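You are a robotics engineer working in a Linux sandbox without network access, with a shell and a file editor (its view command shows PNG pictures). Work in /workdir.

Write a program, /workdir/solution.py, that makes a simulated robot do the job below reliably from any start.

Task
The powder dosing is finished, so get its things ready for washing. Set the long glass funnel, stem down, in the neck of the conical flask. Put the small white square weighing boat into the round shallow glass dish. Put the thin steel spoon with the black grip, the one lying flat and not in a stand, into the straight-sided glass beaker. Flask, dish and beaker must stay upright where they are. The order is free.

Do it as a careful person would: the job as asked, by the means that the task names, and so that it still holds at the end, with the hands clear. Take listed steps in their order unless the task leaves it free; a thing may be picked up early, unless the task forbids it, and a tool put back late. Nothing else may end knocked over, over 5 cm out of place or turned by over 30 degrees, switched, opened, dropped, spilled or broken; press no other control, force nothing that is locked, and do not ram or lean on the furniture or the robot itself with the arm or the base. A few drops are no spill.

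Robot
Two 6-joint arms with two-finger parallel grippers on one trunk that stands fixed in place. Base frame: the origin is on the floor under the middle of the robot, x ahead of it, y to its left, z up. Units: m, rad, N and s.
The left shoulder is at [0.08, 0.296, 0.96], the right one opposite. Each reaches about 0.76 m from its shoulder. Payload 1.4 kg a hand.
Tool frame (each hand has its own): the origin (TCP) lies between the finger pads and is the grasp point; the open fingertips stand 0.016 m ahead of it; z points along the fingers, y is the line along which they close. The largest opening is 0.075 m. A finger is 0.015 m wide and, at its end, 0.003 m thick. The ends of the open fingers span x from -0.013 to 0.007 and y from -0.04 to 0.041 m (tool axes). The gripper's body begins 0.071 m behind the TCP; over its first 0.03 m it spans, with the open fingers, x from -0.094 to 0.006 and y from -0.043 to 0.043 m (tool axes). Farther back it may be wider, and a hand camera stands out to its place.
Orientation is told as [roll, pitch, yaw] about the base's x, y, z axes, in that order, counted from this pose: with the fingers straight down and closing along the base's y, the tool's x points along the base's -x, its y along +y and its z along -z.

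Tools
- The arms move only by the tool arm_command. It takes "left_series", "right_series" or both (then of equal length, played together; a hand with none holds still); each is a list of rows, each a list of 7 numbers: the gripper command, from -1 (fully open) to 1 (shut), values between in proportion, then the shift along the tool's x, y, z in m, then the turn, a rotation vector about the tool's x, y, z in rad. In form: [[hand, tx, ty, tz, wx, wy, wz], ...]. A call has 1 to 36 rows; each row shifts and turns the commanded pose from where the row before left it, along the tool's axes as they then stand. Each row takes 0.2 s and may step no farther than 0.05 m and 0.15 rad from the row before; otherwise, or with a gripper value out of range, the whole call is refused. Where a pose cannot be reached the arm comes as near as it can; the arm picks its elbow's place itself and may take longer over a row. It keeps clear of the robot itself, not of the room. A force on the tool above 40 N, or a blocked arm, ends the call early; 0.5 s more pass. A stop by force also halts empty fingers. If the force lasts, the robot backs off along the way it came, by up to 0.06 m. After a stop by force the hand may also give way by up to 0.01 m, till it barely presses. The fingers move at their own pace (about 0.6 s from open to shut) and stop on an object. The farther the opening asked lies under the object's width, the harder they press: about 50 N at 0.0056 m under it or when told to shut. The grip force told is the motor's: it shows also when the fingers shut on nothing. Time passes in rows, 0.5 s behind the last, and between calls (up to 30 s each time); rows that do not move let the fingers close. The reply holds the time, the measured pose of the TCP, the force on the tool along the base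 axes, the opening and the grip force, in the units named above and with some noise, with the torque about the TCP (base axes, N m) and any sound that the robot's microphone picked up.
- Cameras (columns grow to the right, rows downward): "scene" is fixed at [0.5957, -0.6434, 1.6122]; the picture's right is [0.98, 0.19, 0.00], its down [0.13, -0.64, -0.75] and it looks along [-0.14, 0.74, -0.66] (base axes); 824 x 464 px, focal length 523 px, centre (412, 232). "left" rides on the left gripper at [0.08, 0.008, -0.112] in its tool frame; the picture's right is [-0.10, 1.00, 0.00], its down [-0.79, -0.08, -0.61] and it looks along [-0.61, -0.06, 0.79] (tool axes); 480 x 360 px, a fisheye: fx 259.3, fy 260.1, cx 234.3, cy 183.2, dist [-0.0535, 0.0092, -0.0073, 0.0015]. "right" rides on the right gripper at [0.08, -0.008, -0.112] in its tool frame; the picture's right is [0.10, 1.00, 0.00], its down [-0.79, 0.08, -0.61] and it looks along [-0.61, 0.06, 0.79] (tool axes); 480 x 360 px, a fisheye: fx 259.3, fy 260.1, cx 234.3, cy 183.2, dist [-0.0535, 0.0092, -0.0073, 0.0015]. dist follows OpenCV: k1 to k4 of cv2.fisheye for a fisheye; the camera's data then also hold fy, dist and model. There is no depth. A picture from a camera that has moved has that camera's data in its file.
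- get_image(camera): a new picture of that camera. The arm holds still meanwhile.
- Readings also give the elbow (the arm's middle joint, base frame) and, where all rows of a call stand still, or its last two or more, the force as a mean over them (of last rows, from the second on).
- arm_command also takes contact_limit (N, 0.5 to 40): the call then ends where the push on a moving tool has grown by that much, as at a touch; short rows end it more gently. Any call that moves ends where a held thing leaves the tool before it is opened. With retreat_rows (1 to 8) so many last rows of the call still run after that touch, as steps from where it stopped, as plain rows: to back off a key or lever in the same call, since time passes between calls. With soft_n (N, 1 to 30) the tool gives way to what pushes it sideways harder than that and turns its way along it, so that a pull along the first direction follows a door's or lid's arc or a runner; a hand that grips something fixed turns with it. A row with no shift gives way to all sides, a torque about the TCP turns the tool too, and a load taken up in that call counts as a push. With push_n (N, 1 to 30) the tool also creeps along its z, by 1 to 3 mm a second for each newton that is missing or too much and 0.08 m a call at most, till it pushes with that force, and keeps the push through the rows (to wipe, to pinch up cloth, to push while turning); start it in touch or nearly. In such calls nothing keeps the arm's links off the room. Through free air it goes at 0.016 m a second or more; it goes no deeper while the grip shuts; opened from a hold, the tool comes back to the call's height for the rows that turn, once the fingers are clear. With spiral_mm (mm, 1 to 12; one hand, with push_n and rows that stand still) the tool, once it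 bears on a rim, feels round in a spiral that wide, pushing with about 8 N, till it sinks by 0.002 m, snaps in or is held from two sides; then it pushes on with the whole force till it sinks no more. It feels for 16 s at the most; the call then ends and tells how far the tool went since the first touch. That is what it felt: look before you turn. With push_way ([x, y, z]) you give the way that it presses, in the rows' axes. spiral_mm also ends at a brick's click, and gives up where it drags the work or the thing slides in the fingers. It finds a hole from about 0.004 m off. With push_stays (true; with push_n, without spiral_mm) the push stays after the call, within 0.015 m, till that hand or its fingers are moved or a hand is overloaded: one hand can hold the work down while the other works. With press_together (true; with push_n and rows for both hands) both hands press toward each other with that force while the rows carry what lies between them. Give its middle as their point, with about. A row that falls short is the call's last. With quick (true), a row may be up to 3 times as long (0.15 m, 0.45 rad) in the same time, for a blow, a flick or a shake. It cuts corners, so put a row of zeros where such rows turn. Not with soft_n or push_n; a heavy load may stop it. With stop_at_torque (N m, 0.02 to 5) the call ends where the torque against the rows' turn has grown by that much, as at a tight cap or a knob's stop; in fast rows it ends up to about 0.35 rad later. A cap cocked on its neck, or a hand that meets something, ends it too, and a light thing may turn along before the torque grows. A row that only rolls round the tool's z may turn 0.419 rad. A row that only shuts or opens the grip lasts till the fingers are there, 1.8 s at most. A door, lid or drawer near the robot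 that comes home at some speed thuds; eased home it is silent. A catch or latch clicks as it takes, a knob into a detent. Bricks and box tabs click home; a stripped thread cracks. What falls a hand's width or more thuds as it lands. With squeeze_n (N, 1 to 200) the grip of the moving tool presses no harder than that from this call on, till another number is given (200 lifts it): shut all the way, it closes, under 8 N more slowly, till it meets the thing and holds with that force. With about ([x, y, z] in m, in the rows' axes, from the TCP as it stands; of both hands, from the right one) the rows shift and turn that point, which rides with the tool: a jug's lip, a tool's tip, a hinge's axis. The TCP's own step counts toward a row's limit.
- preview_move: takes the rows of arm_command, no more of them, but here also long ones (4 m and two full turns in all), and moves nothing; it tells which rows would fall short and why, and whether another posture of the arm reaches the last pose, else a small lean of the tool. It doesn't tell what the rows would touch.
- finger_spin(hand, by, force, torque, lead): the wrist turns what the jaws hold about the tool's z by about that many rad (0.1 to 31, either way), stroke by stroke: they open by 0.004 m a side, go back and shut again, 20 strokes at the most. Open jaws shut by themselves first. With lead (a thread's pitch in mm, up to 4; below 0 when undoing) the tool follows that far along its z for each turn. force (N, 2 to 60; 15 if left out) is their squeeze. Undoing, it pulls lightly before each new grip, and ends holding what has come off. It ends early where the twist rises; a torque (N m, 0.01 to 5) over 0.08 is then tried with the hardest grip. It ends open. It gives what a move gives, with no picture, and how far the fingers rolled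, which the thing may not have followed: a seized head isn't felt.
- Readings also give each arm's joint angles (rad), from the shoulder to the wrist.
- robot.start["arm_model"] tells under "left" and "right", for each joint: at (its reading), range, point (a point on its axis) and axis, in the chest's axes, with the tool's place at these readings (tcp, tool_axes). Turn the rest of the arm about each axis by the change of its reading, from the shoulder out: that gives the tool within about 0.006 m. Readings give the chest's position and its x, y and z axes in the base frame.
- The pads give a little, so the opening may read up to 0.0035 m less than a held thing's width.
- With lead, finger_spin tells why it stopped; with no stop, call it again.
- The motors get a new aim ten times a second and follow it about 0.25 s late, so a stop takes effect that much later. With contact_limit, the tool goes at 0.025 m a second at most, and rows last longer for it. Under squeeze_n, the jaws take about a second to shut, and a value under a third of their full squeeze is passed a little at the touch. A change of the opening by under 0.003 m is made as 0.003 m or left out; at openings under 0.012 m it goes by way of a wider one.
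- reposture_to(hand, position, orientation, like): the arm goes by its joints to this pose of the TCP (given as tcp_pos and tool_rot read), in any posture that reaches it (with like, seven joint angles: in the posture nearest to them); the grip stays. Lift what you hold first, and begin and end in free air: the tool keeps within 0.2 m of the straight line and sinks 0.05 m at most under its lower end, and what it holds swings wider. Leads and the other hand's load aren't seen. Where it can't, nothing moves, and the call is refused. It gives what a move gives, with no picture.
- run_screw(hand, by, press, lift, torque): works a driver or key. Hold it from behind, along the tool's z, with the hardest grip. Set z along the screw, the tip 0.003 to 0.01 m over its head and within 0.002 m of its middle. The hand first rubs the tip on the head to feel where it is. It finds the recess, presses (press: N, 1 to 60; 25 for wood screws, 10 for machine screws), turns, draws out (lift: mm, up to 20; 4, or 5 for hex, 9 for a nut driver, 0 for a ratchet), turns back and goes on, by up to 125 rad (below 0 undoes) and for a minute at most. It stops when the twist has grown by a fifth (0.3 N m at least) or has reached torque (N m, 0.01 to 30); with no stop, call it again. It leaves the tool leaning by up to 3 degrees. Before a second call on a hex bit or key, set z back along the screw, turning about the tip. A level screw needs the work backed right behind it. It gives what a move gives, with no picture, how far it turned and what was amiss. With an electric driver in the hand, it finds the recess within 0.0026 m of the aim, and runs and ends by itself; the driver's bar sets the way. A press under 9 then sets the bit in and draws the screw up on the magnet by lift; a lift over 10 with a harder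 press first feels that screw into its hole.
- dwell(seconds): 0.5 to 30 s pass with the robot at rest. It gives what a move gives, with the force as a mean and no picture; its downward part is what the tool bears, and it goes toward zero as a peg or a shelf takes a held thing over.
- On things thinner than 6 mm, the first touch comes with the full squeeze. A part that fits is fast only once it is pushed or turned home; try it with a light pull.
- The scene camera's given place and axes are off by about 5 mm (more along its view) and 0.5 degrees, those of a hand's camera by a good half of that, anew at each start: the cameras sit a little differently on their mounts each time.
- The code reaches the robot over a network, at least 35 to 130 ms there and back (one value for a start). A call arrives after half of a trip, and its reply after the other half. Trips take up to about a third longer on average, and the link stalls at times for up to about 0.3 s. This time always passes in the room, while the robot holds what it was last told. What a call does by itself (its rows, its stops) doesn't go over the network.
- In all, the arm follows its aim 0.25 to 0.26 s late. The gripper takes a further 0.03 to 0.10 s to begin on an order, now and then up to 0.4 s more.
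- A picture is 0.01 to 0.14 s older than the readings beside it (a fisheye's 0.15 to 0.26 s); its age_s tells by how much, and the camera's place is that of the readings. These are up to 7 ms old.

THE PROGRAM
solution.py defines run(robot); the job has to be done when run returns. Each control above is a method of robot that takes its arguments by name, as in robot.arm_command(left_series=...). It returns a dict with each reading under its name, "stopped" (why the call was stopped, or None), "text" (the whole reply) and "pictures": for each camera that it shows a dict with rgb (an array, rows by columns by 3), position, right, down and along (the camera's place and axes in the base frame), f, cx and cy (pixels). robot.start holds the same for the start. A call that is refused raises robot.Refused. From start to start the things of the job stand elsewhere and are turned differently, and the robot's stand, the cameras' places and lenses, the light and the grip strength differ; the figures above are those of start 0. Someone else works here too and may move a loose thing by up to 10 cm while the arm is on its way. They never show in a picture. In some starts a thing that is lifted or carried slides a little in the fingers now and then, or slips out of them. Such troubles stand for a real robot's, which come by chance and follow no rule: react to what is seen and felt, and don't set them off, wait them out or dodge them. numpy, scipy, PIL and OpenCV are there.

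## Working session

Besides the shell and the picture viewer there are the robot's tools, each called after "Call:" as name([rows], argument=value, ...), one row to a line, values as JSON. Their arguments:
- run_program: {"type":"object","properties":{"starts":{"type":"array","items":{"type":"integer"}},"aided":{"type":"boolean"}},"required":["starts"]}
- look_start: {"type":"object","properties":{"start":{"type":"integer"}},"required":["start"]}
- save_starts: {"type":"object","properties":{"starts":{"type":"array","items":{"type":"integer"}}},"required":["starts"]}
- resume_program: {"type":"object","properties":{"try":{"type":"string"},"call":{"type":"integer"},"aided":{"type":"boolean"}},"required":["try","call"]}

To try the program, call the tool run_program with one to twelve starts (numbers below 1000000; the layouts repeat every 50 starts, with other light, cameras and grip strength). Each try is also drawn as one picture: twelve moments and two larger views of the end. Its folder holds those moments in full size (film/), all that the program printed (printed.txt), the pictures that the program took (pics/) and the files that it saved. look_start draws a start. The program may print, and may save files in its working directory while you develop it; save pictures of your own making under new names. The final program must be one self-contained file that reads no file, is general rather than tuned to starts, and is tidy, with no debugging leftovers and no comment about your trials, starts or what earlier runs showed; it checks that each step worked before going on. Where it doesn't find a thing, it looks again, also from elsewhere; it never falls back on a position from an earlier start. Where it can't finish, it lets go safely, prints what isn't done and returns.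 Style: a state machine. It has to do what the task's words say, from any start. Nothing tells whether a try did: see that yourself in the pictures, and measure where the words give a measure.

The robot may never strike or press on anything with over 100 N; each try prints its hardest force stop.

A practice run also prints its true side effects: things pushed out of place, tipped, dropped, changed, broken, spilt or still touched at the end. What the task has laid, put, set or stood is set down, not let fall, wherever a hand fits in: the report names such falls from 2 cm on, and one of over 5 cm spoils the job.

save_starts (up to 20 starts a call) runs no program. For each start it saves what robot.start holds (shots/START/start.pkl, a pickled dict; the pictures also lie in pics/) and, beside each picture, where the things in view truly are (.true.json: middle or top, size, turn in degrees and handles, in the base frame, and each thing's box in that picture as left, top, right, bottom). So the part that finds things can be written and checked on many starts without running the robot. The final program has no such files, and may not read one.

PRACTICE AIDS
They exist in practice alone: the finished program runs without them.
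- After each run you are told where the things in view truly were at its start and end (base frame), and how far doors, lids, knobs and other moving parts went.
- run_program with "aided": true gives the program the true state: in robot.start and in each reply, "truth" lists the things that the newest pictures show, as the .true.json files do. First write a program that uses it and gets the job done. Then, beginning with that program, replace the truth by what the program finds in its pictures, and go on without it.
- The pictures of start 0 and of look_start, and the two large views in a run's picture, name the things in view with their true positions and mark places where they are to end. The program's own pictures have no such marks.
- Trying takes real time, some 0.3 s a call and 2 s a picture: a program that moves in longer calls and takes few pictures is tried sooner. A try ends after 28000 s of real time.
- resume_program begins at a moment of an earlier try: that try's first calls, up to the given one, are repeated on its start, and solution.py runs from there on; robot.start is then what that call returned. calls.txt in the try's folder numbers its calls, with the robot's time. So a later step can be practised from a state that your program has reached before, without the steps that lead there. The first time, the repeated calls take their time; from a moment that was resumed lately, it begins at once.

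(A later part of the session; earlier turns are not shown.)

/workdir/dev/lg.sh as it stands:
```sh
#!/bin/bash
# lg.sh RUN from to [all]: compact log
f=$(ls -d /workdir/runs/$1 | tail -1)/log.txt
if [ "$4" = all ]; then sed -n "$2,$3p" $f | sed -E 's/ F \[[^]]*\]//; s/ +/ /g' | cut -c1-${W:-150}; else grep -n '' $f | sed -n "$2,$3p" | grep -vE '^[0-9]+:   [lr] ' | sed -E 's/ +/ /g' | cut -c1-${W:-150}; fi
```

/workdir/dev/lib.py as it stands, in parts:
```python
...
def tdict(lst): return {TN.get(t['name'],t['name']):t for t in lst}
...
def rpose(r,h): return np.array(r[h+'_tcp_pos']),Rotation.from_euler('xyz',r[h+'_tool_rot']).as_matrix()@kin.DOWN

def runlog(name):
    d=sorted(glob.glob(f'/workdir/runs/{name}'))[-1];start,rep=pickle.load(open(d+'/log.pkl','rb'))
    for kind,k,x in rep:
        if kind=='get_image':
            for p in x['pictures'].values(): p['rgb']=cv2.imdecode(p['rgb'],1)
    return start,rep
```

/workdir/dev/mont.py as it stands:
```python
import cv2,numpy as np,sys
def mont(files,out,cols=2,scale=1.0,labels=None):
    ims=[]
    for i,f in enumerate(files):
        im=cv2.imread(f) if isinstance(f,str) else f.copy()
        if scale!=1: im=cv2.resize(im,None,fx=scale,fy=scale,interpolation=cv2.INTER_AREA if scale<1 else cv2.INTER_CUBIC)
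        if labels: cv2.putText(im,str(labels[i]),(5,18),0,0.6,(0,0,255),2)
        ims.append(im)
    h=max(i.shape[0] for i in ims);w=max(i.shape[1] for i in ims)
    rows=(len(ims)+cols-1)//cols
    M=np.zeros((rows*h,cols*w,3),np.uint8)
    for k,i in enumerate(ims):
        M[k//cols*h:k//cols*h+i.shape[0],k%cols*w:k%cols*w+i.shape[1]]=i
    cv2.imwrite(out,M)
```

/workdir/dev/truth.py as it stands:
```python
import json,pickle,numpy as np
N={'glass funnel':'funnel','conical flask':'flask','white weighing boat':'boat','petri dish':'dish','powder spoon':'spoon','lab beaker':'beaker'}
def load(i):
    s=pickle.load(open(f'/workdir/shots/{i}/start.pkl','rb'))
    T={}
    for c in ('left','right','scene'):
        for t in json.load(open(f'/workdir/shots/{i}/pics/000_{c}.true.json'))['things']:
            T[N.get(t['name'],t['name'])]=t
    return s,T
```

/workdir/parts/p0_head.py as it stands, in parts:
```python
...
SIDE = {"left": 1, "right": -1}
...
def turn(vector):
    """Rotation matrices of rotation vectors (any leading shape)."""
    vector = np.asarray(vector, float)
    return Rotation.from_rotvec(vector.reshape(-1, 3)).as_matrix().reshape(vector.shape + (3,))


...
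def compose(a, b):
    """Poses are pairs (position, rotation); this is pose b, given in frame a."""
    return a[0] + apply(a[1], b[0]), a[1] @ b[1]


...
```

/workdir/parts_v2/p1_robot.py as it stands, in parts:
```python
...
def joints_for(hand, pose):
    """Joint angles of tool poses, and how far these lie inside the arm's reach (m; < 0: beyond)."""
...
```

```bash
cd /workdir; W=190 dev/lg.sh 011_start2 113 124 all; W=190 dev/lg.sh 011_start2 248 400 all; cat dev/sh.py; cd dev; python sh.py 011_start2 3 32 33 34 55 56 57
```

```text
 l 8 d43.7 t 144.1 o 0.002 24.7 z 0.9631 miss [-2.9 -2.2 -4.1 0.3 0.5 -0.2]
== CARRY call 75
== LAY_DOWN call 75
0.02 [ 0.4625 -0.024 0.9313] [ 0.6434 -0. -0.7655]
 l 19 d93.5 t 149.4 o 0.0024 25.7 z 1.0012
 l 19 d76.5 t 153.8 o 0.0024 25.6 z 0.9848
 l 10 d66.0 t 156.5 o 0.0024 25.8 z 0.9353 miss [ 0.5 -0.3 5. -0.4 -0.3 -0.4]
 l 4 d4.8 t 157.9 o 0.0024 25.6 z 0.9301 miss [ 0.3 -0.1 0.3 -0.4 -0. 0.1]
 settled [ 0.3 -0.2 0.3]
 l 2 d0.0 t 159.1 o 0.0224 0.1 z 0.93
 l 13 d91.2 t 162.4 o 0.0224 0.0 z 1.01 miss [-0.1 1.3 1.1 0.1 0. 0.1]
== SURVEY call 81
v76 left | fun tip[-49. 15. 189.] err[-2. 5. 1.] tilt 37/36
== CARRY call 171
-0.0241 [-1.1283 0. 0. ]
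== LAY_DOWN call 171
 r 20 d230.2 t 370.4 o 0.0748 0.1 z 1.1162 stops so far: 1
0.0125 [ 0.5272 -0.0523 0.9393] [ 0.8107 -0. -0.5854]
 l 30 d236.4 t 377.3 o 0.0088 22.8 z 1.0619 stops so far: 1
 l 26 d41.8 t 383.1 o 0.0088 22.9 z 1.045 stops so far: 1 miss [ 4.2 -21.8 105.2 -3.2 -5.4 7.9]
 l 25 d29.3 t 388.7 o 0.0088 22.6 z 1.0202 stops so far: 1 miss [ 7.6 -32.1 78.5 -7.3 -5.7 13.3]
 l 23 d18.6 t 393.9 o 0.0088 23.4 z 0.9867 stops so far: 1 miss [ 33.2 -34.2 44. -7. 2.6 0.7]
 settled [ 32.6 -36. 43.7]
 l 2 d0.0 t 395.4 o 0.0356 0.0 z 0.9867 heard: thud stops so far: 1
 l 26 d121.8 t 401.2 o 0.0356 0.0 z 0.9869 stops so far: 1 miss [ 19.6 -1.6 -74.2 -0.1 -0.1 -0. ]
== SURVEY call 178
v77 scene bea .45 fla .51(.8) dis .55(.8) spo .56 boa .45 fun .28?,.22(.6) |
v78 left bea .35 fla .51(.6) spo .44 fun .35F,.30TAKEN,.37(.7) |
v79 right bea .37 dis .22,.23,.00? spo .52 boa .33 fun .29?,.34(.6) |
== CHOOSE call 181
 l 28 d465.0 t 437.2 o 0.0356 0.1 z 0.9846 stops so far: 2 stopped in row 28 (left hand): the arm was blocked; the commanded pose is now the measured one
TROUBLE the left arm stopped: stopped in row 28 (left hand): the arm was blocked; the commanded pose is now the measured one
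== RECOVER call 182
 l 28 d464.6 t 443.9 o 0.0356 0.0 z 1.1001 stops so far: 3 stopped in row 28 (left hand): the arm was blocked; the commanded pose is now the measured one
TROUBLE the left arm stopped: stopped in row 28 (left hand): the arm was blocked; the commanded pose is now the measured one
== RECOVER call 183
v80 scene bea .45 fun .39(.6) fla .54 dis .47(.7) spo .57 boa .46(.7) |
v81 left fun .56(.8) fla .55 dis .66(.4) boa .60(.3) |
v82 right bea .37 fun .41(.8) fla .38(.6) dis .20,.21,.00? spo .50 boa .36 |
 l 17 d284.3 t 450.4 o 0.0356 0.1 z 1.1128 stops so far: 3
 l 2 d0.0 t 451.8 o 0.0748 0.1 z 1.1128 stops so far: 3
== SURVEY call 188
v83 scene bea .45 fun .50(.6) fla .54 dis .54 spo .57 boa .42 |
v84 left bea .25,.26 fun .41 fla .49(.7) dis .41 spo .27 boa .40 |
v85 right bea .37 fun .43(.8) fla .40(.6) dis .18,.17,.00? spo .49 boa .31 |
== CHOOSE call 191
funnel 0.014 right
== PREPARE call 191
v86 scene bea .45 fun .52(.6) fla .54 dis .54 spo .57 boa .40 |
 l 16 d277.7 t 460.2 o 0.0748 0.1 z 1.1199 stops so far: 3
v87 left bea .39 fun .54 fla .44(.9) spo .56 |
== APPROACH call 194
 r 2 d0.0 t 463.5 o 0.0356 0.0 z 1.1153 stops so far: 3
 r 19 d348.6 t 467.9 o 0.0356 0.0 z 0.9923 stops so far: 3
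v88 scene bea .44 fun .31(.5),.33(.4) dis .49(.9) spo .57 boa .41 |
v89 right bea .23(.7),.26(.6) fun .36(.6) fla .51(.4) dis .39(.6) spo .49 boa .37(.8) |
== GRASP call 198
 r 7 d25.2 t 471.8 o 0.0356 0.1 z 0.959 stops so far: 3 miss [-2.8 -0.5 -4.6 -0.1 1.1 -0.2]
v90 right bea .31(.6),.21? fun .33(.5),.34(.5),.21? dis .34(.5),.35(.5),.06? spo .46(.9) boa .43(.5) |
 r 6 d26.8 t 475.7 o 0.0356 0.1 z 0.9471 stops so far: 3 miss [-0. 0.8 6.4 0.5 -0.7 -0.3]
v91 right bea .31(.6),.32(.6),.20? fun .35(.5) dis .33(.4),.07? spo .42(.8) boa .36(.3) |
 r 5 d12.1 t 478.1 o 0.0356 0.0 z 0.9345 stops so far: 3 miss [-1.4 0. -2.6 -0.3 0.5 0. ]
 r 4 d6.8 t 479.5 o 0.0356 0.0 z 0.9379 stops so far: 3 miss [ 1.5 1.2 1.6 0.1 -0.2 0. ]
 r 4 d3.0 t 480.9 o 0.0356 0.0 z 0.9365 stops so far: 3 miss [ 0.9 0.2 0.2 0.1 0. -0.1]
 settled [0.9 0.2 0.2]
 r 8 d0.0 t 484.5 o 0.0116 22.1 z 0.9324 stops so far: 3
== LIFT call 206
 r 9 d49.1 t 487.0 o 0.0116 21.5 z 0.9705 stops so far: 3 miss [-2.9 1.1 -3.7 -0.3 1.1 0. ]
== CARRY call 207
0.0141 [0.442 0. 0. ]
 r 31 d258.9 t 494.1 o 0.0116 21.8 z 1.22 stops so far: 3
== ALIGN call 208
v92 left bea .38 fla .44(.9) fun .29(.4),.33(.3) spo .56 | fun tip[ -5. -5. 183.] err[-4. -1. 1.] tilt 1/2
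v93 scene bea .45 fla .40(.6) dis .50(.9) fun .34(.6) spo .57 boa .41 | fun tip[ -5. -5. 183.] err[-4. -1. 1.] tilt 1/2
v94 right | fun tip[ -5. -5. 183.] err[-4. -1. 1.] tilt 1/2
 r 7 d26.9 t 499.7 o 0.0116 21.0 z 1.1998 stops so far: 3 miss [ 0.3 1. 6.5 0.3 -0.7 0.3]
 r 4 d6.4 t 501.1 o 0.0116 21.9 z 1.1831 stops so far: 3 miss [ 2.1 1. -10.7 -0.4 0.7 -0. ]
 r 5 d17.5 t 502.7 o 0.0116 21.6 z 1.1912 stops so far: 3 miss [ 0.3 0.3 -2.3 -0. 0.2 0. ]
 settled [-0.1 0.2 -2.3]
v95 left bea .37 fla .41(.9) fun .31(.5) spo .57 | fun tip[ 7. -2. 153.] err[-4. -2. 3.] tilt 1/1
v96 scene bea .45 fla .43(.6) dis .49 fun .34(.6) spo .57 boa .40 | fun tip[ 7. -2. 153.] err[-4. -2. 3.] tilt 1/1
v97 right | fun tip[ 7. -2. 153.] err[-4. -2. 3.] tilt 1/1
 r 4 d5.4 t 507.9 o 0.0116 21.7 z 1.1958 stops so far: 3 miss [-0.2 -1.6 2.2 0.1 -0.4 -0.1]
 settled [ 0.6 -1.4 2.2]
v98 left bea .37 fla .42(.9) fun .30(.5),.32(.5) spo .57 | fun tip[ 4. 0. 158.] err[-3. -3. 2.] tilt 0/0
v99 scene bea .45 fla .42(.6) dis .49 fun .35(.6) spo .56 boa .41 | fun tip[ 4. 0. 158.] err[-3. -3. 2.] tilt 0/0
v100 right | fun tip[ 4. 0. 158.] err[-3. -3. 2.] tilt 0/0
== LOWER call 221
 r 7 d27.8 t 513.1 o 0.0116 21.2 z 1.1725 stops so far: 3 miss [-2.3 2.1 4.6 0.5 -0.4 0.3]
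v101 left bea .38 fla .41(.9) fun .27(.7) spo .56 | fun tip[ 4. 2. 135.] err[-5. -0. 1.] tilt 1/1
 r 9 d61.4 t 516.1 o 0.0116 20.8 z 1.1261 stops so far: 3 miss [-0.3 0.1 2.8 0.1 -0.1 0.1]
v102 left bea .38 fla .43(.9) fun .22,.25 spo .56(.9) | fun tip[ 7. 2. 89.] err[6. 5. 4.] tilt 4/1
 r 9 d47.5 t 519.1 o 0.0116 20.8 z 1.0793 stops so far: 3 miss [ 0.9 0.4 2.6 0. -0.2 -0.2]
v103 left bea .49(.4) fla .43(.9) fun .24 | fun tip[-8. -2. 42.] err[5. 2. 3.] tilt 1/4
 r 5 d17.4 t 521.2 o 0.0116 21.1 z 1.0677 stops so far: 3 miss [-0.2 0.2 2.9 -0. -0.1 0.3]
 settled [0.1 0.2 2.9]
== RELEASE call 228
 r 2 d0.0 t 522.3 o 0.0116 21.0 z 1.0677 stops so far: 3
 r 2 d0.0 t 523.7 o 0.0168 1.6 z 1.0677 stops so far: 3
 r 2 d0.0 t 524.7 o 0.0212 1.6 z 1.0675 stops so far: 3
 r 2 d0.0 t 525.7 o 0.0252 1.5 z 1.0668 stops so far: 3
 r 2 d0.0 t 527.2 o 0.028 50.3 z 1.0665 stops so far: 3
 r 2 d0.0 t 528.5 o 0.0504 0.1 z 1.0673 stops so far: 3
 r 12 d76.3 t 531.5 o 0.0504 0.0 z 1.0776 stops so far: 3 miss [ 0.1 1.3 -3. -0.1 0.1 0.1]
== CHECK call 235
v104 scene bea .44 fla .39(.6) dis .49 fun .26(.7),.27(.7) spo .57 boa .42 |
v105 left bea .47(.3) fla .39(.9) fun .30,.21 |
v106 right fla .18(.4),.21(.4) fun .24(.7),.21(.7) |
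{'scene': np.float64(0.0536220472440945), 'left': np.float64(-0.009012168933428766), 'right': np.float64(-0.01382192610539068)} [ 0.0067 -0.0014 0.1473]
== CHOOSE call 238
 r 26 d431.8 t 540.2 o 0.0504 0.1 z 1.1178 stops so far: 3
 r 2 d0.0 t 541.4 o 0.0752 0.0 z 1.1176 stops so far: 3
 l 16 d281.3 t 545.3 o 0.0748 0.1 z 1.1137 stops so far: 3
== FINISH call 241
v107 scene bea .45 fla .53 dis .54 fun .27 spo .55 boa .41 |
v108 left bea .24 fla .51(.6) dis .39 fun .25(.3),.23(.3) spo .34,.23 boa .48 |
v109 right bea .37 fla .36(.7) dis .20,.21,.00? fun .07(.3),.05(.3) spo .49 boa .35 |
cpu 148 MB 634
import sys,glob;from mont import mont
d=glob.glob(f'/workdir/runs/{sys.argv[1]}')[-1]
import cv2
ims=[cv2.imread(f'{d}/v{int(k):03d}.jpg') for k in sys.argv[3:]];c=int(sys.argv[2]);w=1500//c
mont([cv2.resize(i,(w,int(i.shape[0]*w/i.shape[1])),interpolation=cv2.INTER_AREA) for i in ims],'/workdir/dev/z.png',cols=c)
```

View /workdir/dev/z.png

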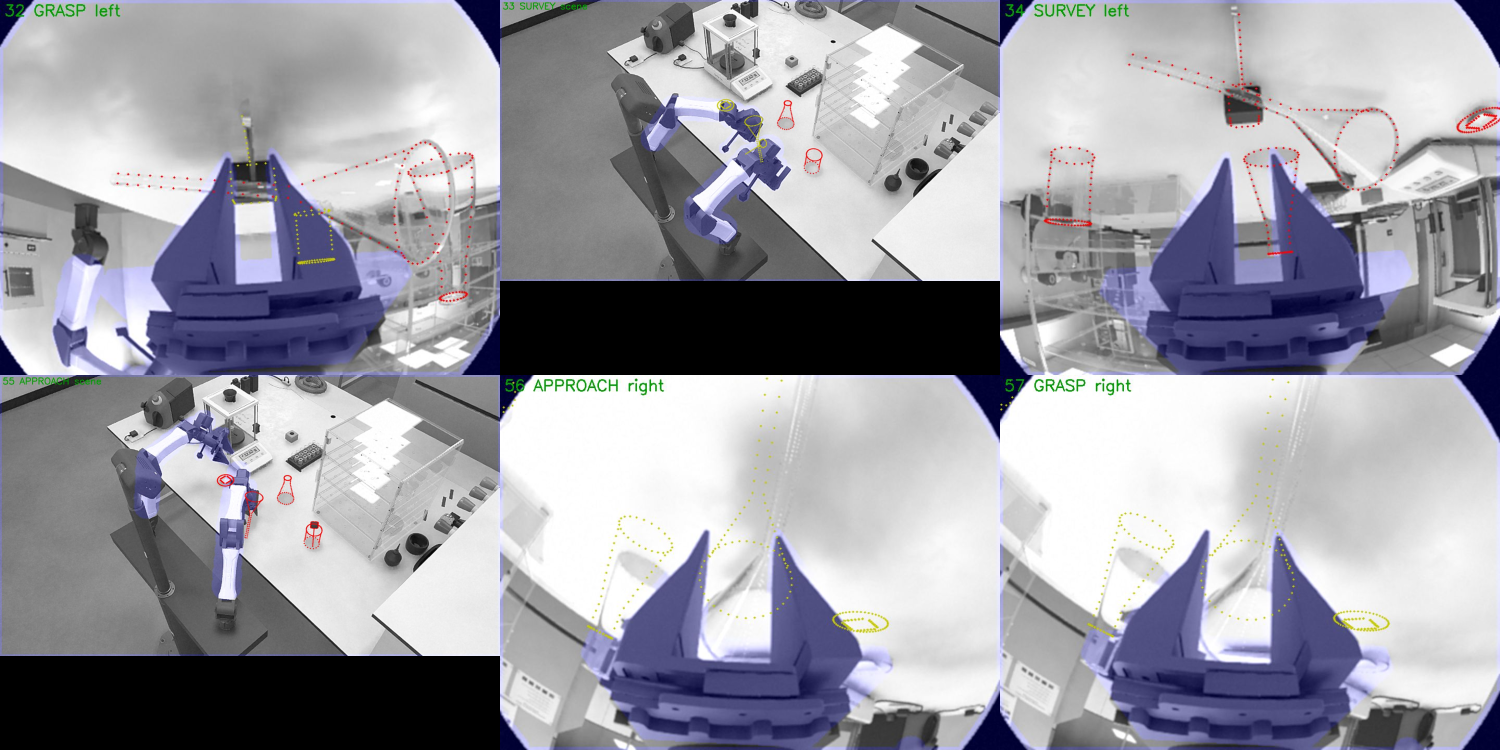

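```bash
cd /workdir; W=190 dev/lg.sh 011_start2 181 216 all; cat runs/011_start2/printed.txt | cut -c1-200; ls runs/011_start2/film; sed -n 125,146p runs/011_start2/calls.txt | cut -c1-150
```

```text
== CHOOSE call 121
 l 27 d519.7 t 253.5 o 0.0752 0.0 z 1.115
 r 24 d241.6 t 258.9 o 0.0496 0.0 z 1.1015
 r 2 d0.0 t 260.2 o 0.0748 0.1 z 1.1016
funnel 0.014 right
== PREPARE call 124
v53 scene bea .45 fun .19(.7),.52F,.31TAKEN,.53(.7) fla .56 dis .54 spo .56 boa .41 |
 l 19 d224.6 t 266.9 o 0.0752 0.0 z 1.13
v54 left bea .40 fun .62(.7) fla .42 spo .56 |
== APPROACH call 127
 r 2 d0.0 t 270.4 o 0.0356 0.1 z 1.1024
 r 22 d418.6 t 275.5 o 0.0356 0.1 z 0.9672
v55 scene bea .45 fun .23(.7),.21?,.24? fla .56 dis .55(.5) spo .57 boa .30(.4) |
v56 right fun .10(.6),.11(.6),.18?,.15? fla .16,.24? dis -.01(.7),.02? boa .07(.9) |
== GRASP call 131
 r 7 d26.8 t 282.6 o 0.0356 0.1 z 0.9626 miss [ 0.1 -0.6 27.1 1.8 -2.1 -0.1]
v57 right fun .10(.6),.11(.6),.18?,.14? fla .17,.24? dis -.02(.7),.01(.6),.02? boa .06(.7),.06(.8) |
v58 right fun .09(.6),.06(.6),.18?,.14? fla .16,.17,.23? dis -.01(.6),.02? boa .06(.7),.07(.8) |
v59 scene bea .45 fun .25(.6),.22?,.23? fla .55 dis .56(.5) spo .57 boa .31(.5) |
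v60 right fun .08(.6),.17?,.14? fla .18,.24? dis -.01(.6),-.00(.6),.03? boa .08(.8) |
 r 9 d59.8 t 296.1 o 0.0352 0.1 z 0.9597 miss [10.5 7.5 48.7 3.5 -7.2 0.5]
v61 right fun .11(.6),.18(.5) fla .46(.6) dis .24(.5),.23(.5) |
v62 right fun .19(.5),.18(.5) fla .44(.6) dis .22(.5) |
v63 scene bea .45 fun .11(.5) fla .56 dis .55(.5) spo .58 boa .33(.6) |
v64 right fun .17(.5),.17(.4) fla .43(.6) dis .40(.3) |
 r 7 d27.3 t 301.4 o 0.0352 0.1 z 0.9563 miss [10.7 -3.8 21.4 0.1 -4.1 -1. ]
 r 6 d27.2 t 303.2 o 0.0352 0.0 z 0.9503 miss [ 8.2 -0.7 14.5 0.2 -2.9 -0.6]
 r 5 d16.7 t 304.7 o 0.0356 0.0 z 0.9631 stops so far: 1 stopped in row 4 (right hand): the arm was blocked (hand on something outside); the commanded pose is now the measured one
TROUBLE the right arm stopped: stopped in row 4 (right hand): the arm was blocked (hand on something outside); the commanded pose is now the measured one
== RECOVER call 144
 r 2 d0.0 t 305.7 o 0.0356 0.1 z 0.9633 stops so far: 1
 r 10 d54.2 t 308.3 o 0.0356 0.1 z 1.0046 stops so far: 1 miss [ -4.7 1.4 -13.6 -0.3 2.9 0.5]
 l 19 d222.9 t 312.8 o 0.0752 0.1 z 1.1169 stops so far: 1
 r 22 d403.9 t 317.8 o 0.0356 0.0 z 1.1088 stops so far: 1
 r 2 d0.0 t 319.4 o 0.0748 0.1 z 1.1087 stops so far: 1
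== SURVEY call 149
Could not bring the thing over its vessel: the right arm stopped: dropped on purpose
Could not take hold of the thing: the right arm stopped: stopped in row 4 (right hand): the arm was blocked (hand on something outside); the commanded pose is now the measured one
Could not pick the next thing, the hand and the grip: the left arm stopped: stopped in row 28 (left hand): the arm was blocked; the commanded pose is now the measured one
Could not get clear after a step that failed: the left arm stopped: stopped in row 28 (left hand): the arm was blocked; the commanded pose is now the measured one
The boat is in the dish.
The spoon is in the beaker.
The funnel is in the flask.
00_0s.png
01_39s.png
02_69s.png
03_109s.png
04_162s.png
05_230s.png
06_297s.png
07_359s.png
08_437s.png
09_455s.png
10_503s.png
11_546s.png
125 260.5 s get_image
126 266.9 s arm_command
127 267.0 s get_image
128 270.4 s arm_command
129 275.5 s arm_command
130 275.6 s get_image
131 275.7 s get_image
132 282.6 s arm_command
133 282.7 s get_image
134 284.7 s get_image
135 287.1 s get_image
136 287.3 s get_image
137 296.1 s arm_command
138 296.1 s get_image
139 296.6 s get_image
140 297.1 s get_image
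141 297.3 s get_image
142 301.4 s arm_command
143 303.2 s arm_command
144 304.7 s arm_command
145 305.7 s arm_command
146 308.3 s arm_command
```

View /workdir/runs/011_start2/film.png

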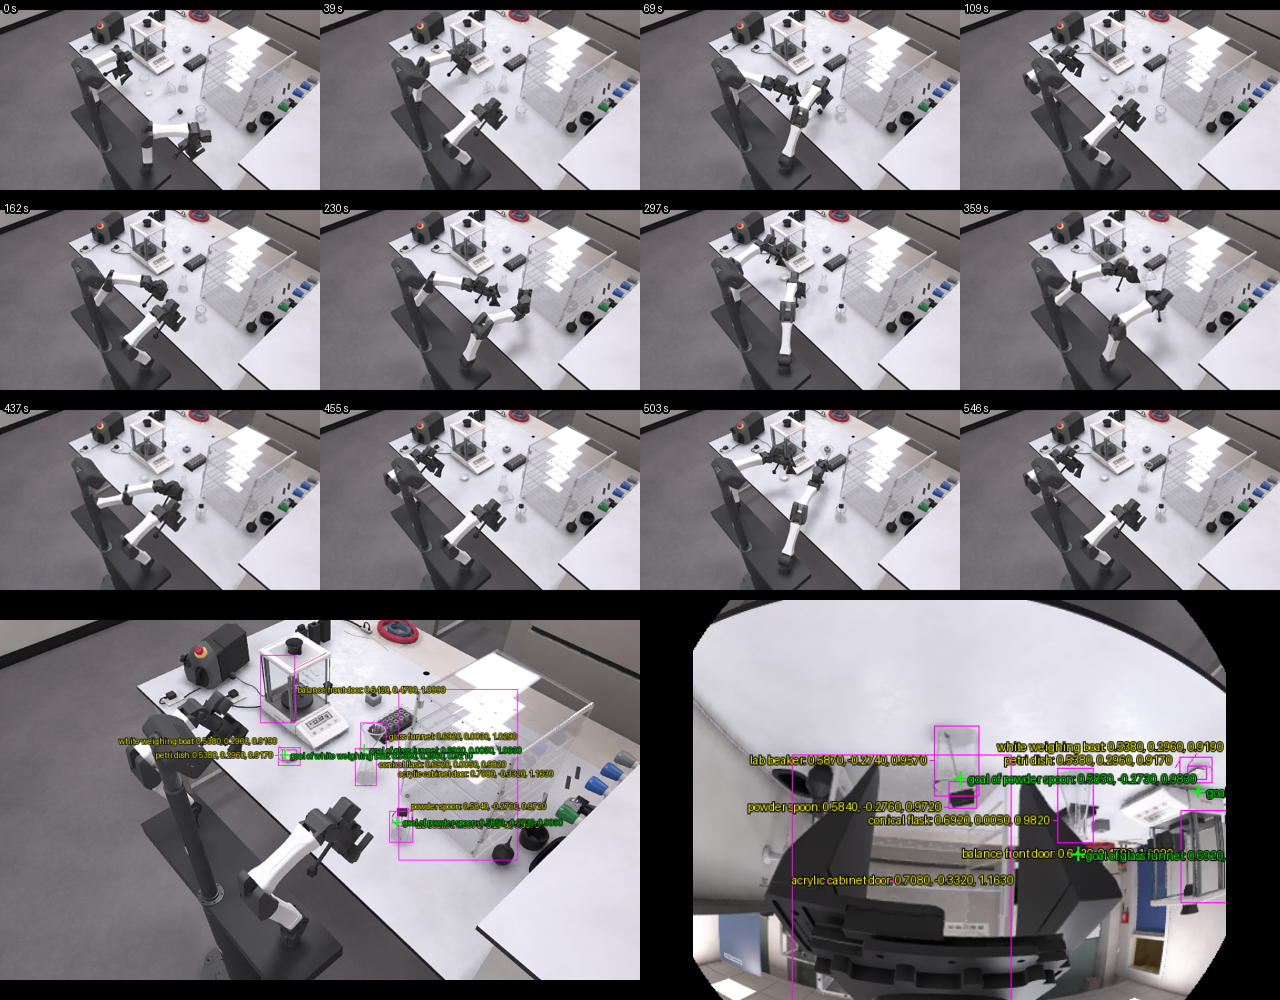

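```bash
cd /workdir/dev; cat t35.py; cat lib.py | head -60; python sh.py 011_start2 3 41 52 53 61 64 66
```

```text
"""open-loop perception on recorded runs: t35.py RUN [last call]; things are lost/fallen or put in vessels by the log's states"""
import sys,os,re,glob,pickle,cv2,numpy as np,time
name=sys.argv[1];upto=int(sys.argv[2]) if len(sys.argv)>2 else 10**6;verbose=len(sys.argv)>3
d=sorted(glob.glob(f'/workdir/runs/{name}'))[-1];start,rep=pickle.load(open(d+'/log.pkl','rb'))
os.makedirs('/tmp/ol/'+name,exist_ok=True);os.chdir('/tmp/ol/'+name)
G={};exec(compile(open('/workdir/solution.py').read(),'sol','exec'),G);globals().update({k:v for k,v in G.items() if not k.startswith('__')})
states={}
for l in open(d+'/log.txt'):
    if l.startswith('=='): states.setdefault(int(l.split()[-1]),[]).append(l.split()[1])
class R: pass
R.start=start;W=World(R);t0=time.time();L={}
def report(i):
    while _D['log']:
        l=_D['log'].pop(0)
        if verbose and i>=int(sys.argv[3]) or 'RECAL' in l or 'TAKEN' in l and i>3: print('  ',l[:230])
    E={n:t.pose()[0]-_true_pose(n,L[n])[0] for n,t in W.things.items() if t.known and n in L and t.holder is None}
    m=np.median(list(E.values()),0);bad={n:(1000*(e-m)[:2]).round() for n,e in E.items() if np.hypot(*(e-m)[:2])>.006}
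    if bad: print(i,_D['state'],'OFF',bad,{n:round(np.degrees(np.arccos(t.pose()[1][2,2]))) for n,t in W.things.items() if n in bad})
W.study({'scene':start['pictures']['scene']})
for a in W.arms.values(): W.calibrate_mount(a,start['pictures'][a.hand])
pics={};held=None
for i,(k,a,x) in enumerate(rep[:upto]+[('end',0,0)]):
    if pics and (k!='get_image' or a['camera'] in pics or i in states): W.study(pics);pics={};report(i)
    for s in states.get(i,[]):
        _D['state']=s
        if s=='LIFT':
            arm=min(W.arms.values(),key=lambda a:a.pose()[0][2]);held=min((W.things[n] for n in VESSEL if W.things[n].known),key=lambda t:np.linalg.norm(t.pose()[0]-arm.pose()[0]));held.lose();held.sought=False
        if s=='RECOVER' and held: held.sought=held.fallen=True;held=None
        if s=='CHECK': held=None
    if k=='arm_command':
        for arm in W.arms.values(): arm.read(x)
    elif k=='get_image':
        p=x['pictures'][a['camera']];p['rgb']=cv2.imdecode(p['rgb'],1);pics[a['camera']]=p;L.update({_TN.get(t['name']):t for t in x.get('truth',[])})
print(name,'done',round(time.time()-t0))
import glob,pickle,json,time
for _f in sorted(glob.glob('/workdir/parts/p*.py')): exec(compile(open(_f).read(),_f,'exec'))
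from truth import load,N as TN
from mont import mont
np.set_printoptions(precision=4,suppress=True,linewidth=170)
def true_pose(name,t):
    c=np.array(t['centre'])
    if name=='funnel':
        a=np.radians(t['yaw']+180);R=spin(2,a)@spin(1,np.radians(t['tilt']));return c+R[:,2]*(FUNNEL_STEM-.118),R
    if name=='spoon':
        a=np.radians(t['yaw']+180);R=spin(2,a)@spin(1,np.radians(t['tilt']));return c+R[:,2]*(SPOON_LENGTH-.062),R
    if name=='beaker': c=c-.002*np.array([np.cos(np.radians(t['yaw'])),np.sin(np.radians(t['yaw'])),0])
    return resting(POSTURES[name][0],c[0],c[1],np.radians(t["yaw"]))
def tdict(lst): return {TN.get(t['name'],t['name']):t for t in lst}
def draw(view,things,state,z=2,gain=1.0):
    g=view.gray
    im=cv2.resize(np.clip((g-np.median(g[g>100]))*gain+190 if gain!=1 else g,0,255).astype('u1'),None,fx=z,fy=z,interpolation=cv2.INTER_CUBIC);im=cv2.cvtColor(im,cv2.COLOR_GRAY2BGR)
    im[...,0]=np.where(cv2.resize(view.usable,None,fx=z,fy=z,interpolation=cv2.INTER_NEAREST)>0,im[...,0],np.minimum(im[...,0].astype(int)+60,255))
    for t in things:
        px,an,la,w,_=view.trace(t.name,compose(inverse(view.pose_at(state)),t.pose_at(state)))
        us=view.usable[view.cell(px)]
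        for p,ww,l,u in zip(px,w,la,us):
            if ww>0 and abs(p).max()<3000: cv2.circle(im,(int((p[0]+.5)*z*4-2),int((p[1]+.5)*z*4-2)),4,[(0,0,255),(0,200,0),(0,200,0),(255,0,0)][l//12] if u else (0,200,200),-1,cv2.LINE_AA,2)
    return im
def free_body(B,name,pose,L):
    sl=B.claim(6);return Body(name,sl,lambda x:twisted(pose,x[...,sl]*L))
def search(B,slots,pairs,n=3000,rng=np.random.default_rng(0),keep=False):
    best=None
    X=B.draws(slots,n,rng)
    sc=sum(v.match(t.name,t.pose_at(X),v.pose_at(X),2,2)[0] for v,t in pairs)-.003*(X[:,slots]**2).sum(1)
    for k in np.argsort(-sc)[:5]:
        x,c=B.fit(pairs,X[k]);s=sum(v.match(t.name,t.pose_at(x),v.pose_at(x))[0] for v,t in pairs)
        if best is None or s>best[0]: best=s,x
    return best
import kin
def rpose(r,h): return np.array(r[h+'_tcp_pos']),Rotation.from_euler('xyz',r[h+'_tool_rot']).as_matrix()@kin.DOWN

def runlog(name):
    d=sorted(glob.glob(f'/workdir/runs/{name}'))[-1];start,rep=pickle.load(open(d+'/log.pkl','rb'))
    for kind,k,x in rep:
        if kind=='get_image':
            for p in x['pictures'].values(): p['rgb']=cv2.imdecode(p['rgb'],1)
    return start,rep
```

View /workdir/dev/z.png

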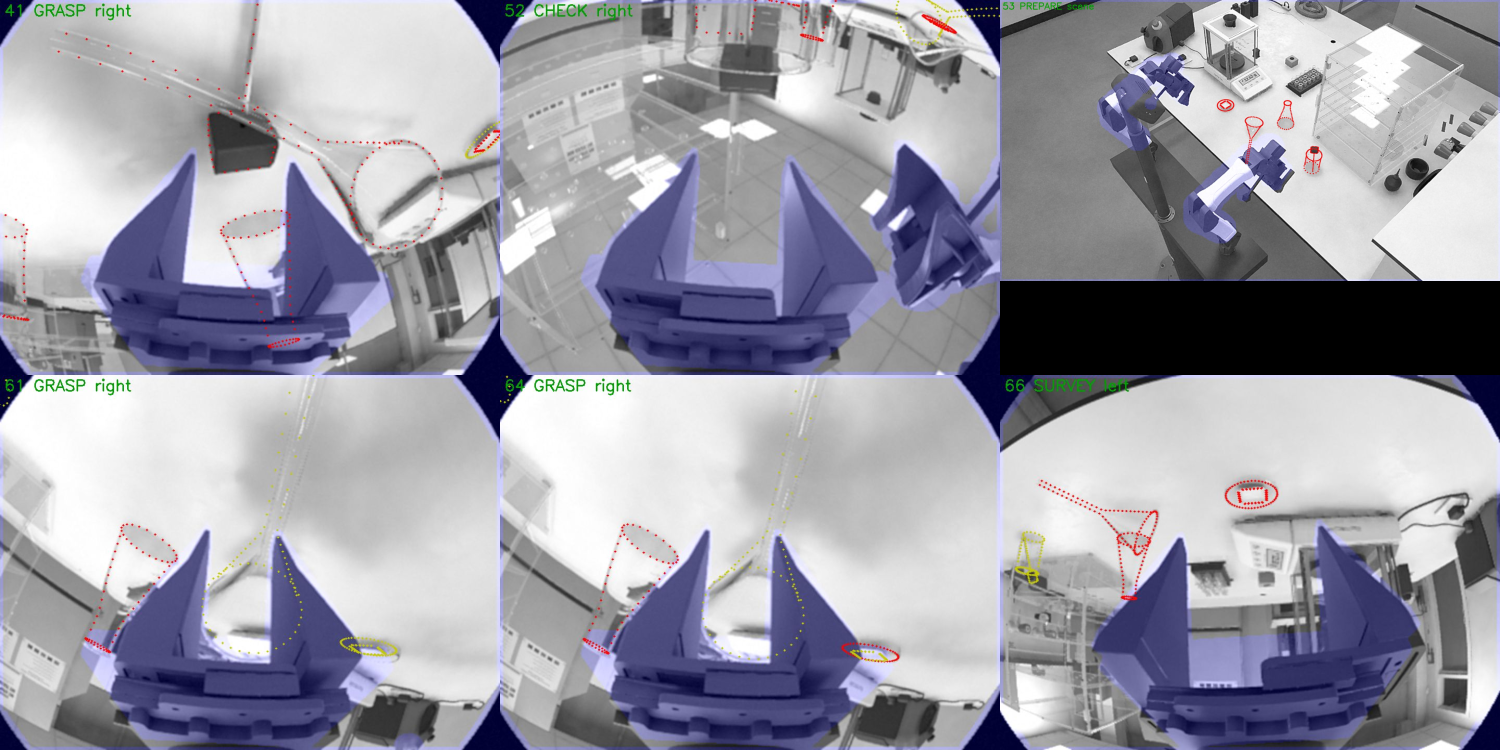

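```bash
cd /workdir/dev; cat > q.py <<'E'
from lib import *
import sys
start,rep=runlog(sys.argv[1])
for i in range(int(sys.argv[2]),int(sys.argv[3])):
    k,a,x=rep[i]
    if k=='arm_command':
        h='left' if 'left_series' in a else 'right'
        print(i,h[0],len(a[h+'_series']),np.array(x[h+'_joint angles']),x[h+'_tcp_pos'],x[h+'_force'],x['stopped'])
    elif len(sys.argv)>4: print(i,a['camera'],{n[:3]:(t['centre'],t['yaw'],t['tilt']) for n,t in tdict(x.get('truth',[])).items() if n in sys.argv[4].split()})
E
python q.py 011_start2 166 188; python q.py 011_start2 72 130 "funnel spoon" | grep -v '{}' | cut -c1-170 | awk 'NR%2==0' | head -30
```

```text
166 l 21 [0.654 0.843 0.    0.319 0.883 1.737 0.394] [0.5535, -0.0654, 1.1413] [-0.9, -0.4, -1.6] None
167 l 20 [ 0.443  1.126  0.     0.105  0.209  1.576 -0.009] [0.7044, -0.0046, 1.2] [18.9, -8.9, 13.2] None
171 r 20 [ 0.017 -0.387  0.     1.632  1.304  1.597 -0.04 ] [0.291, -0.302, 1.1162] [0.2, 0.1, 2.0] None
172 l 30 [0.757 1.073 0.    0.082 1.127 2.11  0.471] [0.5417, -0.0613, 1.0619] [11.0, -12.5, 11.4] None
173 l 26 [0.834 1.115 0.    0.077 1.171 2.32  0.691] [0.5248, -0.0742, 1.045] [8.8, -13.8, 10.3] None
174 l 25 [0.845 1.168 0.    0.079 1.159 2.358 0.838] [0.5278, -0.0848, 1.0202] [9.2, -13.9, 8.9] None
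175 l 23 [0.756 1.21  0.    0.089 1.066 2.07  0.63 ] [0.5533, -0.0866, 0.9867] [11.8, -13.4, 7.4] None
176 l 2 [0.756 1.21  0.    0.089 1.066 2.07  0.63 ] [0.5533, -0.0866, 0.9867] [11.0, -14.0, 7.5] None
177 l 26 [0.756 1.208 0.    0.089 1.066 2.07  0.63 ] [0.5534, -0.0865, 0.9869] [11.3, -14.4, 8.4] None
181 l 28 [0.756 1.199 0.    0.115 1.061 2.072 0.628] [0.5529, -0.0859, 0.9846] [3.8, -5.9, 3.9] stopped in row 28 (left hand): the arm was blocked; the commanded pose is now the measured one
182 l 28 [0.377 0.871 0.    0.105 1.527 1.815 0.297] [0.5344, 0.142, 1.1001] [6.0, -2.6, 7.3] stopped in row 28 (left hand): the arm was blocked; the commanded pose is now the measured one
186 l 17 [-0.003 -0.365  0.     1.628  1.297  1.571  0.005] [0.2963, 0.3006, 1.1128] [2.1, -1.2, 1.9] None
187 l 2 [-0.003 -0.365  0.     1.628  1.297  1.567  0.   ] [0.2963, 0.3005, 1.1128] [0.0, -1.4, 0.2] None
73 l 8 [ 0.284  0.705  0.     1.124  1.133  0.895 -1.236] [0.4912, 0.0998, 0.9279] [2.2, -0.8, 1.9] None
75 l 19 [ 0.585  0.714  0.     0.756  1.403  1.573 -0.138] [0.4407, 0.0556, 1.0012] [4.5, -2.6, 2.1] None
77 l 10 [0.785 0.599 0.    1.302 0.714 2.037 0.648] [0.4551, -0.0224, 0.9353] [-0.2, -0.2, 0.8] None
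79 l 2 [0.785 0.607 0.    1.307 0.71  2.042 0.658] [0.455, -0.0219, 0.93] [-2.0, 1.4, 1.5] None
81 scene {'fun': ([0.495, -0.004, 0.934], 150.0, 81), 'spo': ([0.459, -0.026, 0.922], 178.0, 86)}
83 right {'fun': ([0.495, -0.004, 0.934], 150.0, 81), 'spo': ([0.459, -0.026, 0.922], 178.0, 86)}
85 l 2 [ 0.01  -0.375  0.     1.628  1.307  1.567  0.007] [0.2926, 0.2966, 1.1142] [0.4, -0.2, 0.5] None
87 left {'fun': ([0.495, -0.004, 0.934], 150.0, 81), 'spo': ([0.459, -0.026, 0.922], 178.0, 86)}
89 r 21 [0.515 0.756 0.    0.749 1.147 1.646 0.557] [0.5094, -0.0331, 0.9976] [-5.6, -3.7, -2.0] None
91 right {'fun': ([0.495, -0.004, 0.934], 150.0, 81), 'spo': ([0.459, -0.026, 0.922], 178.0, 86)}
93 right {'fun': ([0.495, -0.004, 0.934], 150.0, 81), 'spo': ([0.459, -0.026, 0.922], 178.0, 86)}
95 right {'fun': ([0.495, -0.004, 0.934], 150.0, 81), 'spo': ([0.459, -0.026, 0.922], 178.0, 86)}
97 r 4 [0.511 0.759 0.    0.995 0.906 1.621 0.522] [0.5168, -0.0282, 0.9343] [-6.0, -3.6, -2.1] None
99 r 8 [0.51  0.754 0.    1.011 0.894 1.625 0.52 ] [0.517, -0.0297, 0.9326] [-0.5, 0.1, -0.6] None
101 r 23 [-0.051  0.12   0.     1.368  0.977  1.068  0.091] [0.4566, -0.2361, 1.1046] [6.7, -0.6, 5.0] None
103 l 27 [0.831 0.607 0.    1.033 0.374 1.583 0.024] [0.4767, -0.1557, 1.0762] [-3.2, 3.6, -0.8] None
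105 scene {'fun': ([0.461, 0.013, 0.934], 132.0, 81), 'spo': ([0.597, -0.263, 1.107], -140.0, 21)}
107 r 6 [-0.119  0.365  0.     1.592 -0.476  0.733  0.019] [0.6224, -0.2421, 1.1426] [0.2, -0.6, 1.6] None
109 scene {'fun': ([0.461, 0.013, 0.934], 132.0, 81), 'spo': ([0.603, -0.259, 1.086], -140.0, 20)}
111 r 9 [-0.127  0.375  0.     1.733 -0.609  0.717  0.002] [0.6154, -0.2445, 1.101] [-0.8, 0.1, 1.6] None
113 r 9 [-0.157  0.421  0.     1.871 -0.789  0.693  0.026] [0.607, -0.2562, 1.0531] [-0.1, 0.6, 2.4] None
115 r 5 [-0.166  0.443  0.     1.897 -0.843  0.677  0.024] [0.6051, -0.2588, 1.0403] [0.3, 1.3, 2.2] None
117 r 11 [-0.288  0.3    0.     2.028 -0.848  0.56   0.054] [0.5617, -0.3005, 1.0577] [4.1, -0.1, -0.1] None
119 left {'fun': ([0.461, 0.013, 0.934], 132.0, 81), 'spo': ([0.584, -0.276, 0.972], -135.0, 24)}
121 l 27 [ 0.009 -0.367  0.     1.618  1.311  1.58  -0.002] [0.2941, 0.2996, 1.115] [2.2, -1.1, 1.7] None
123 r 2 [ 0.    -0.363  0.     1.667  1.288  1.642 -0.072] [0.2945, -0.3151, 1.1016] [0.2, 0.6, -2.0] None
125 l 19 [-0.112  0.311  0.     1.168  0.881  0.654 -0.656] [0.5227, 0.2352, 1.13] [0.9, 0.2, 0.6] None
127 r 2 [ 0.007 -0.365  0.     1.665  1.295  1.653 -0.077] [0.293, -0.3154, 1.1024] [-0.6, -0.2, -1.1] None
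129 scene {'fun': ([0.461, 0.013, 0.934], 132.0, 81), 'spo': ([0.584, -0.276, 0.972], -135.0, 24)}
```

View /workdir/runs/011_start2/film/08_437s.png

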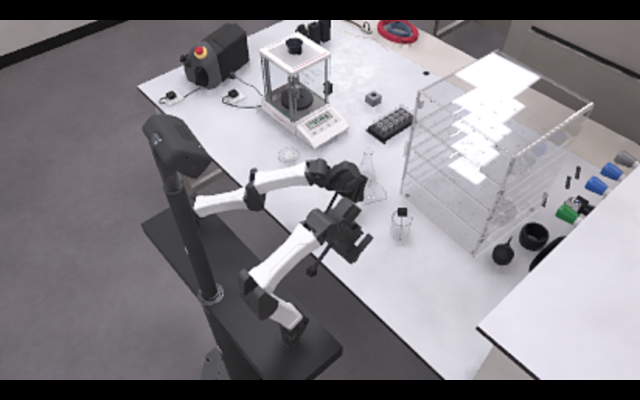

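```bash
cd /workdir/dev; cat > t40.py <<'E'
from lib import *
import sys,re
for d in sorted(glob.glob('/workdir/runs/'+sys.argv[1])):
    try: start,rep=pickle.load(open(d+'/log.pkl','rb'))
    except Exception as e: continue
    st={}
    for l in open(d+'/log.txt'):
        if l.startswith('=='): st[int(l.split()[-1])]=l.split()[1]
    cur='';out=[];cmd={h:rpose(start,h) for h in SIDE};mx=0
    for i,(k,a,x) in enumerate(rep):
        cur=st.get(i,cur)
        if k!='arm_command': continue
        h='left' if 'left_series' in a else 'right';low=1
        for r in a[h+'_series']:
            cmd[h]=compose(cmd[h],(np.array(r[1:4]),turn(r[4:7])));low=min(low,joints_for(h,cmd[h])[1])
        if x['stopped']: cmd[h]=rpose(x,h)
        e=x[h+'_joint angles'][3];off=cmd[h][0]-rpose(x,h)[0]
        if e<.55 or low<.003: out.append(f"{i}{cur[:3]} e{e:.2f} r{1000*low:.0f} off{(1000*off).round()}")
    print(d.split('/')[-1],len(out),*out[:3])
E
python t40.py '0[01][019]_*'
```

```text
009_start0 2 86CAR e0.39 r1 off[3. 1. 9.] 87CAR e0.67 r1 off[-4.  5. 18.]
009_start13 0
009_start17 3 103APP e0.70 r-1 off[-0.  0. -6.] 107APP e1.06 r-1 off[ 2.  1. -8.] 117CAR e0.52 r4 off[ 2. -2. -2.]
009_start25 4 39APP e0.71 r2 off[-2.  1.  4.] 62APP e0.62 r-1 off[-1.  1. -2.] 109CAR e0.34 r2 off[-1. -5. 10.]
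009_start5 1 92CAR e0.72 r2 off[ 2. -3.  2.]
009_start9 2 46APP e1.33 r1 off[ 0. -0.  3.] 119APP e0.86 r3 off[ 0.  2. -8.]
010_start14 5 183CAR e0.39 r1 off[0. 0. 0.] 184REC e0.39 r2 off[ 0. -0.  0.] 185REC e0.38 r2 off[ 1. -0. -4.]
010_start18 3 135CAR e0.44 r4 off[0. 0. 0.] 136REC e0.44 r2 off[ 0.  0. -0.] 137REC e0.43 r2 off[-0. -1. -1.]
010_start19 0
010_start21 7 57CAR e0.48 r3 off[0. 0. 0.] 58REC e0.48 r4 off[0. 0. 0.] 59REC e0.48 r4 off[ 0. -0. -0.]
010_start23 6 61APP e0.76 r-1 off[  0.   4. -12.] 85PRE e0.93 r1 off[-1. -3. -1.] 161REC e0.39 r1 off[-7.  3. -6.]
010_start31 0
010_start39 2 76REC e0.33 r0 off[-24.  -6.  -4.] 78REC e1.41 r-0 off[ 1. -1. -0.]
010_start9 2 42APP e1.32 r-1 off[-0. -0.  3.] 107APP e0.86 r2 off[-1.  3. -7.]
011_start10 0
011_start11 1 220LAY e0.55 r5 off[-12.   3.  -3.]
011_start14 1 118CAR e0.65 r1 off[-0.  4.  8.]
011_start19 1 137CAR e0.86 r2 off[-1.  2.  6.]
011_start2 11 166CAR e0.32 r-0 off[-0.  1. 15.] 167CAR e0.10 r-0 off[-14.  11.  35.] 172LAY e0.08 r17 off[-28.   7. -62.]
011_start31 5 66CAR e0.46 r3 off[0. 0. 0.] 67REC e0.46 r3 off[-0.  0. -0.] 68REC e0.46 r3 off[-0.  0. -0.]
011_start4 1 70APP e0.78 r1 off[ 2.  0. -6.]
011_start6 1 183CAR e0.89 r1 off[-2.  5. 18.]
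```

```bash
cd /workdir; wc -l runs/011_start{4,6,11}/log.txt; grep -n 'TROUBLE\|DROP' runs/011_start4/log.txt | cut -c1-150; n=$(grep -n '== RELEASE' runs/011_start4/log.txt | tail -1 | cut -d: -f1); W=190 dev/lg.sh 011_start4 $((n-22)) $((n+45))
```

```text
  273 runs/011_start4/log.txt
  283 runs/011_start6/log.txt
  414 runs/011_start11/log.txt
  970 total
82:DROP spoon 2
84:TROUBLE the right arm stopped: dropped on purpose
260:TROUBLE the funnel does not show in the flask
220:== ALIGN call 150
221:v65 left bea .44 fla .34 fun .26(.4),.23(.4) spo .59 | fun tip[ -4. -0. 193.] err[-0. -1. -1.] tilt 1/1
222:v66 scene bea .40(.9) fla .57 dis .63 fun .42(.9) spo .53(.7) boa .62 | fun tip[ -4. -0. 193.] err[-0. -1. -1.] tilt 1/1
223:v67 right | fun tip[ -4. -0. 193.] err[-0. -1. -1.] tilt 1/1
226: settled [ 1. 0.4 -2. ]
227:v68 left bea .44 fla .29 fun .31,.30 spo .60 | fun tip[ 4. -3. 156.] err[-1. 0. -1.] tilt 0/1
228:v69 scene bea .40(.7) fla .57 dis .63 fun .43(.9) spo .51(.5) boa .62 | fun tip[ 4. -3. 156.] err[-1. 0. -1.] tilt 0/1
229:v70 right | fun tip[ 4. -3. 156.] err[-1. 0. -1.] tilt 0/1
230:== LOWER call 158
232:v71 left bea .43 fla .31,.34F fun .29 spo .59 | fun tip[ -3. 0. 135.] err[-0. -2. -1.] tilt 1/1
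234:v72 left bea .42 fla .32,.32? fun .18,.21 spo .60(.8) | fun tip[-0. 2. 88.] err[ 1. -1. -0.] tilt 0/1
236:v73 left bea .42(.4) fla .30(.9),.30? fun .35 spo .61(.3) | fun tip[ 3. 3. 44.] err[-1. -3. 6.] tilt 1/1
240: settled [2.4 0.6 8.6]
241:== RELEASE call 167
249:== CHECK call 174
250:v74 scene fla .53 dis .63 fun .37(.9) boa .62 |
251:v75 left fla .26 fun .17 |
252:v76 right fla .24(.5),.25(.5) fun .32(.6),.29(.6) |
256:v77 scene bea .44 fla .53 dis .62 fun .38 spo .56 boa .63 |
257:v78 left bea .35 fla .31 dis .43 fun .19(.9) spo .48 boa .40 |
258:v79 right bea .44 fla .55(.4) dis .27,.17? spo .56 boa .20 |
259:{'scene': np.float64(0.1550894774516822), 'left': np.float64(-0.02890369473046636)} [0.0022 0.0053 0.1426]
260:TROUBLE the funnel does not show in the flask
261:== RECOVER call 183
262:== SURVEY call 183
263:v80 scene bea .44 fla .53 dis .61 fun .38 spo .56 boa .63 |
264:v81 left bea .36 fla .33 dis .44 fun .16(.9) spo .47 boa .37 |
265:v82 right bea .45 fla .55(.4) dis .30,.31 spo .57 boa .21 |
266:== CHOOSE call 186
267:funnel -inf None
268:relay -inf None None
269:== FINISH call 186
270:v83 scene bea .44 fla .54 dis .61 fun .38 spo .56 boa .63 |
271:v84 left bea .35 fla .32 dis .45 fun .17(.9),.16(.9) spo .47 boa .35 |
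272:v85 right bea .42 fla .51(.4) dis .28 spo .54 boa .20,.21 |
273:cpu 73 MB 626
```

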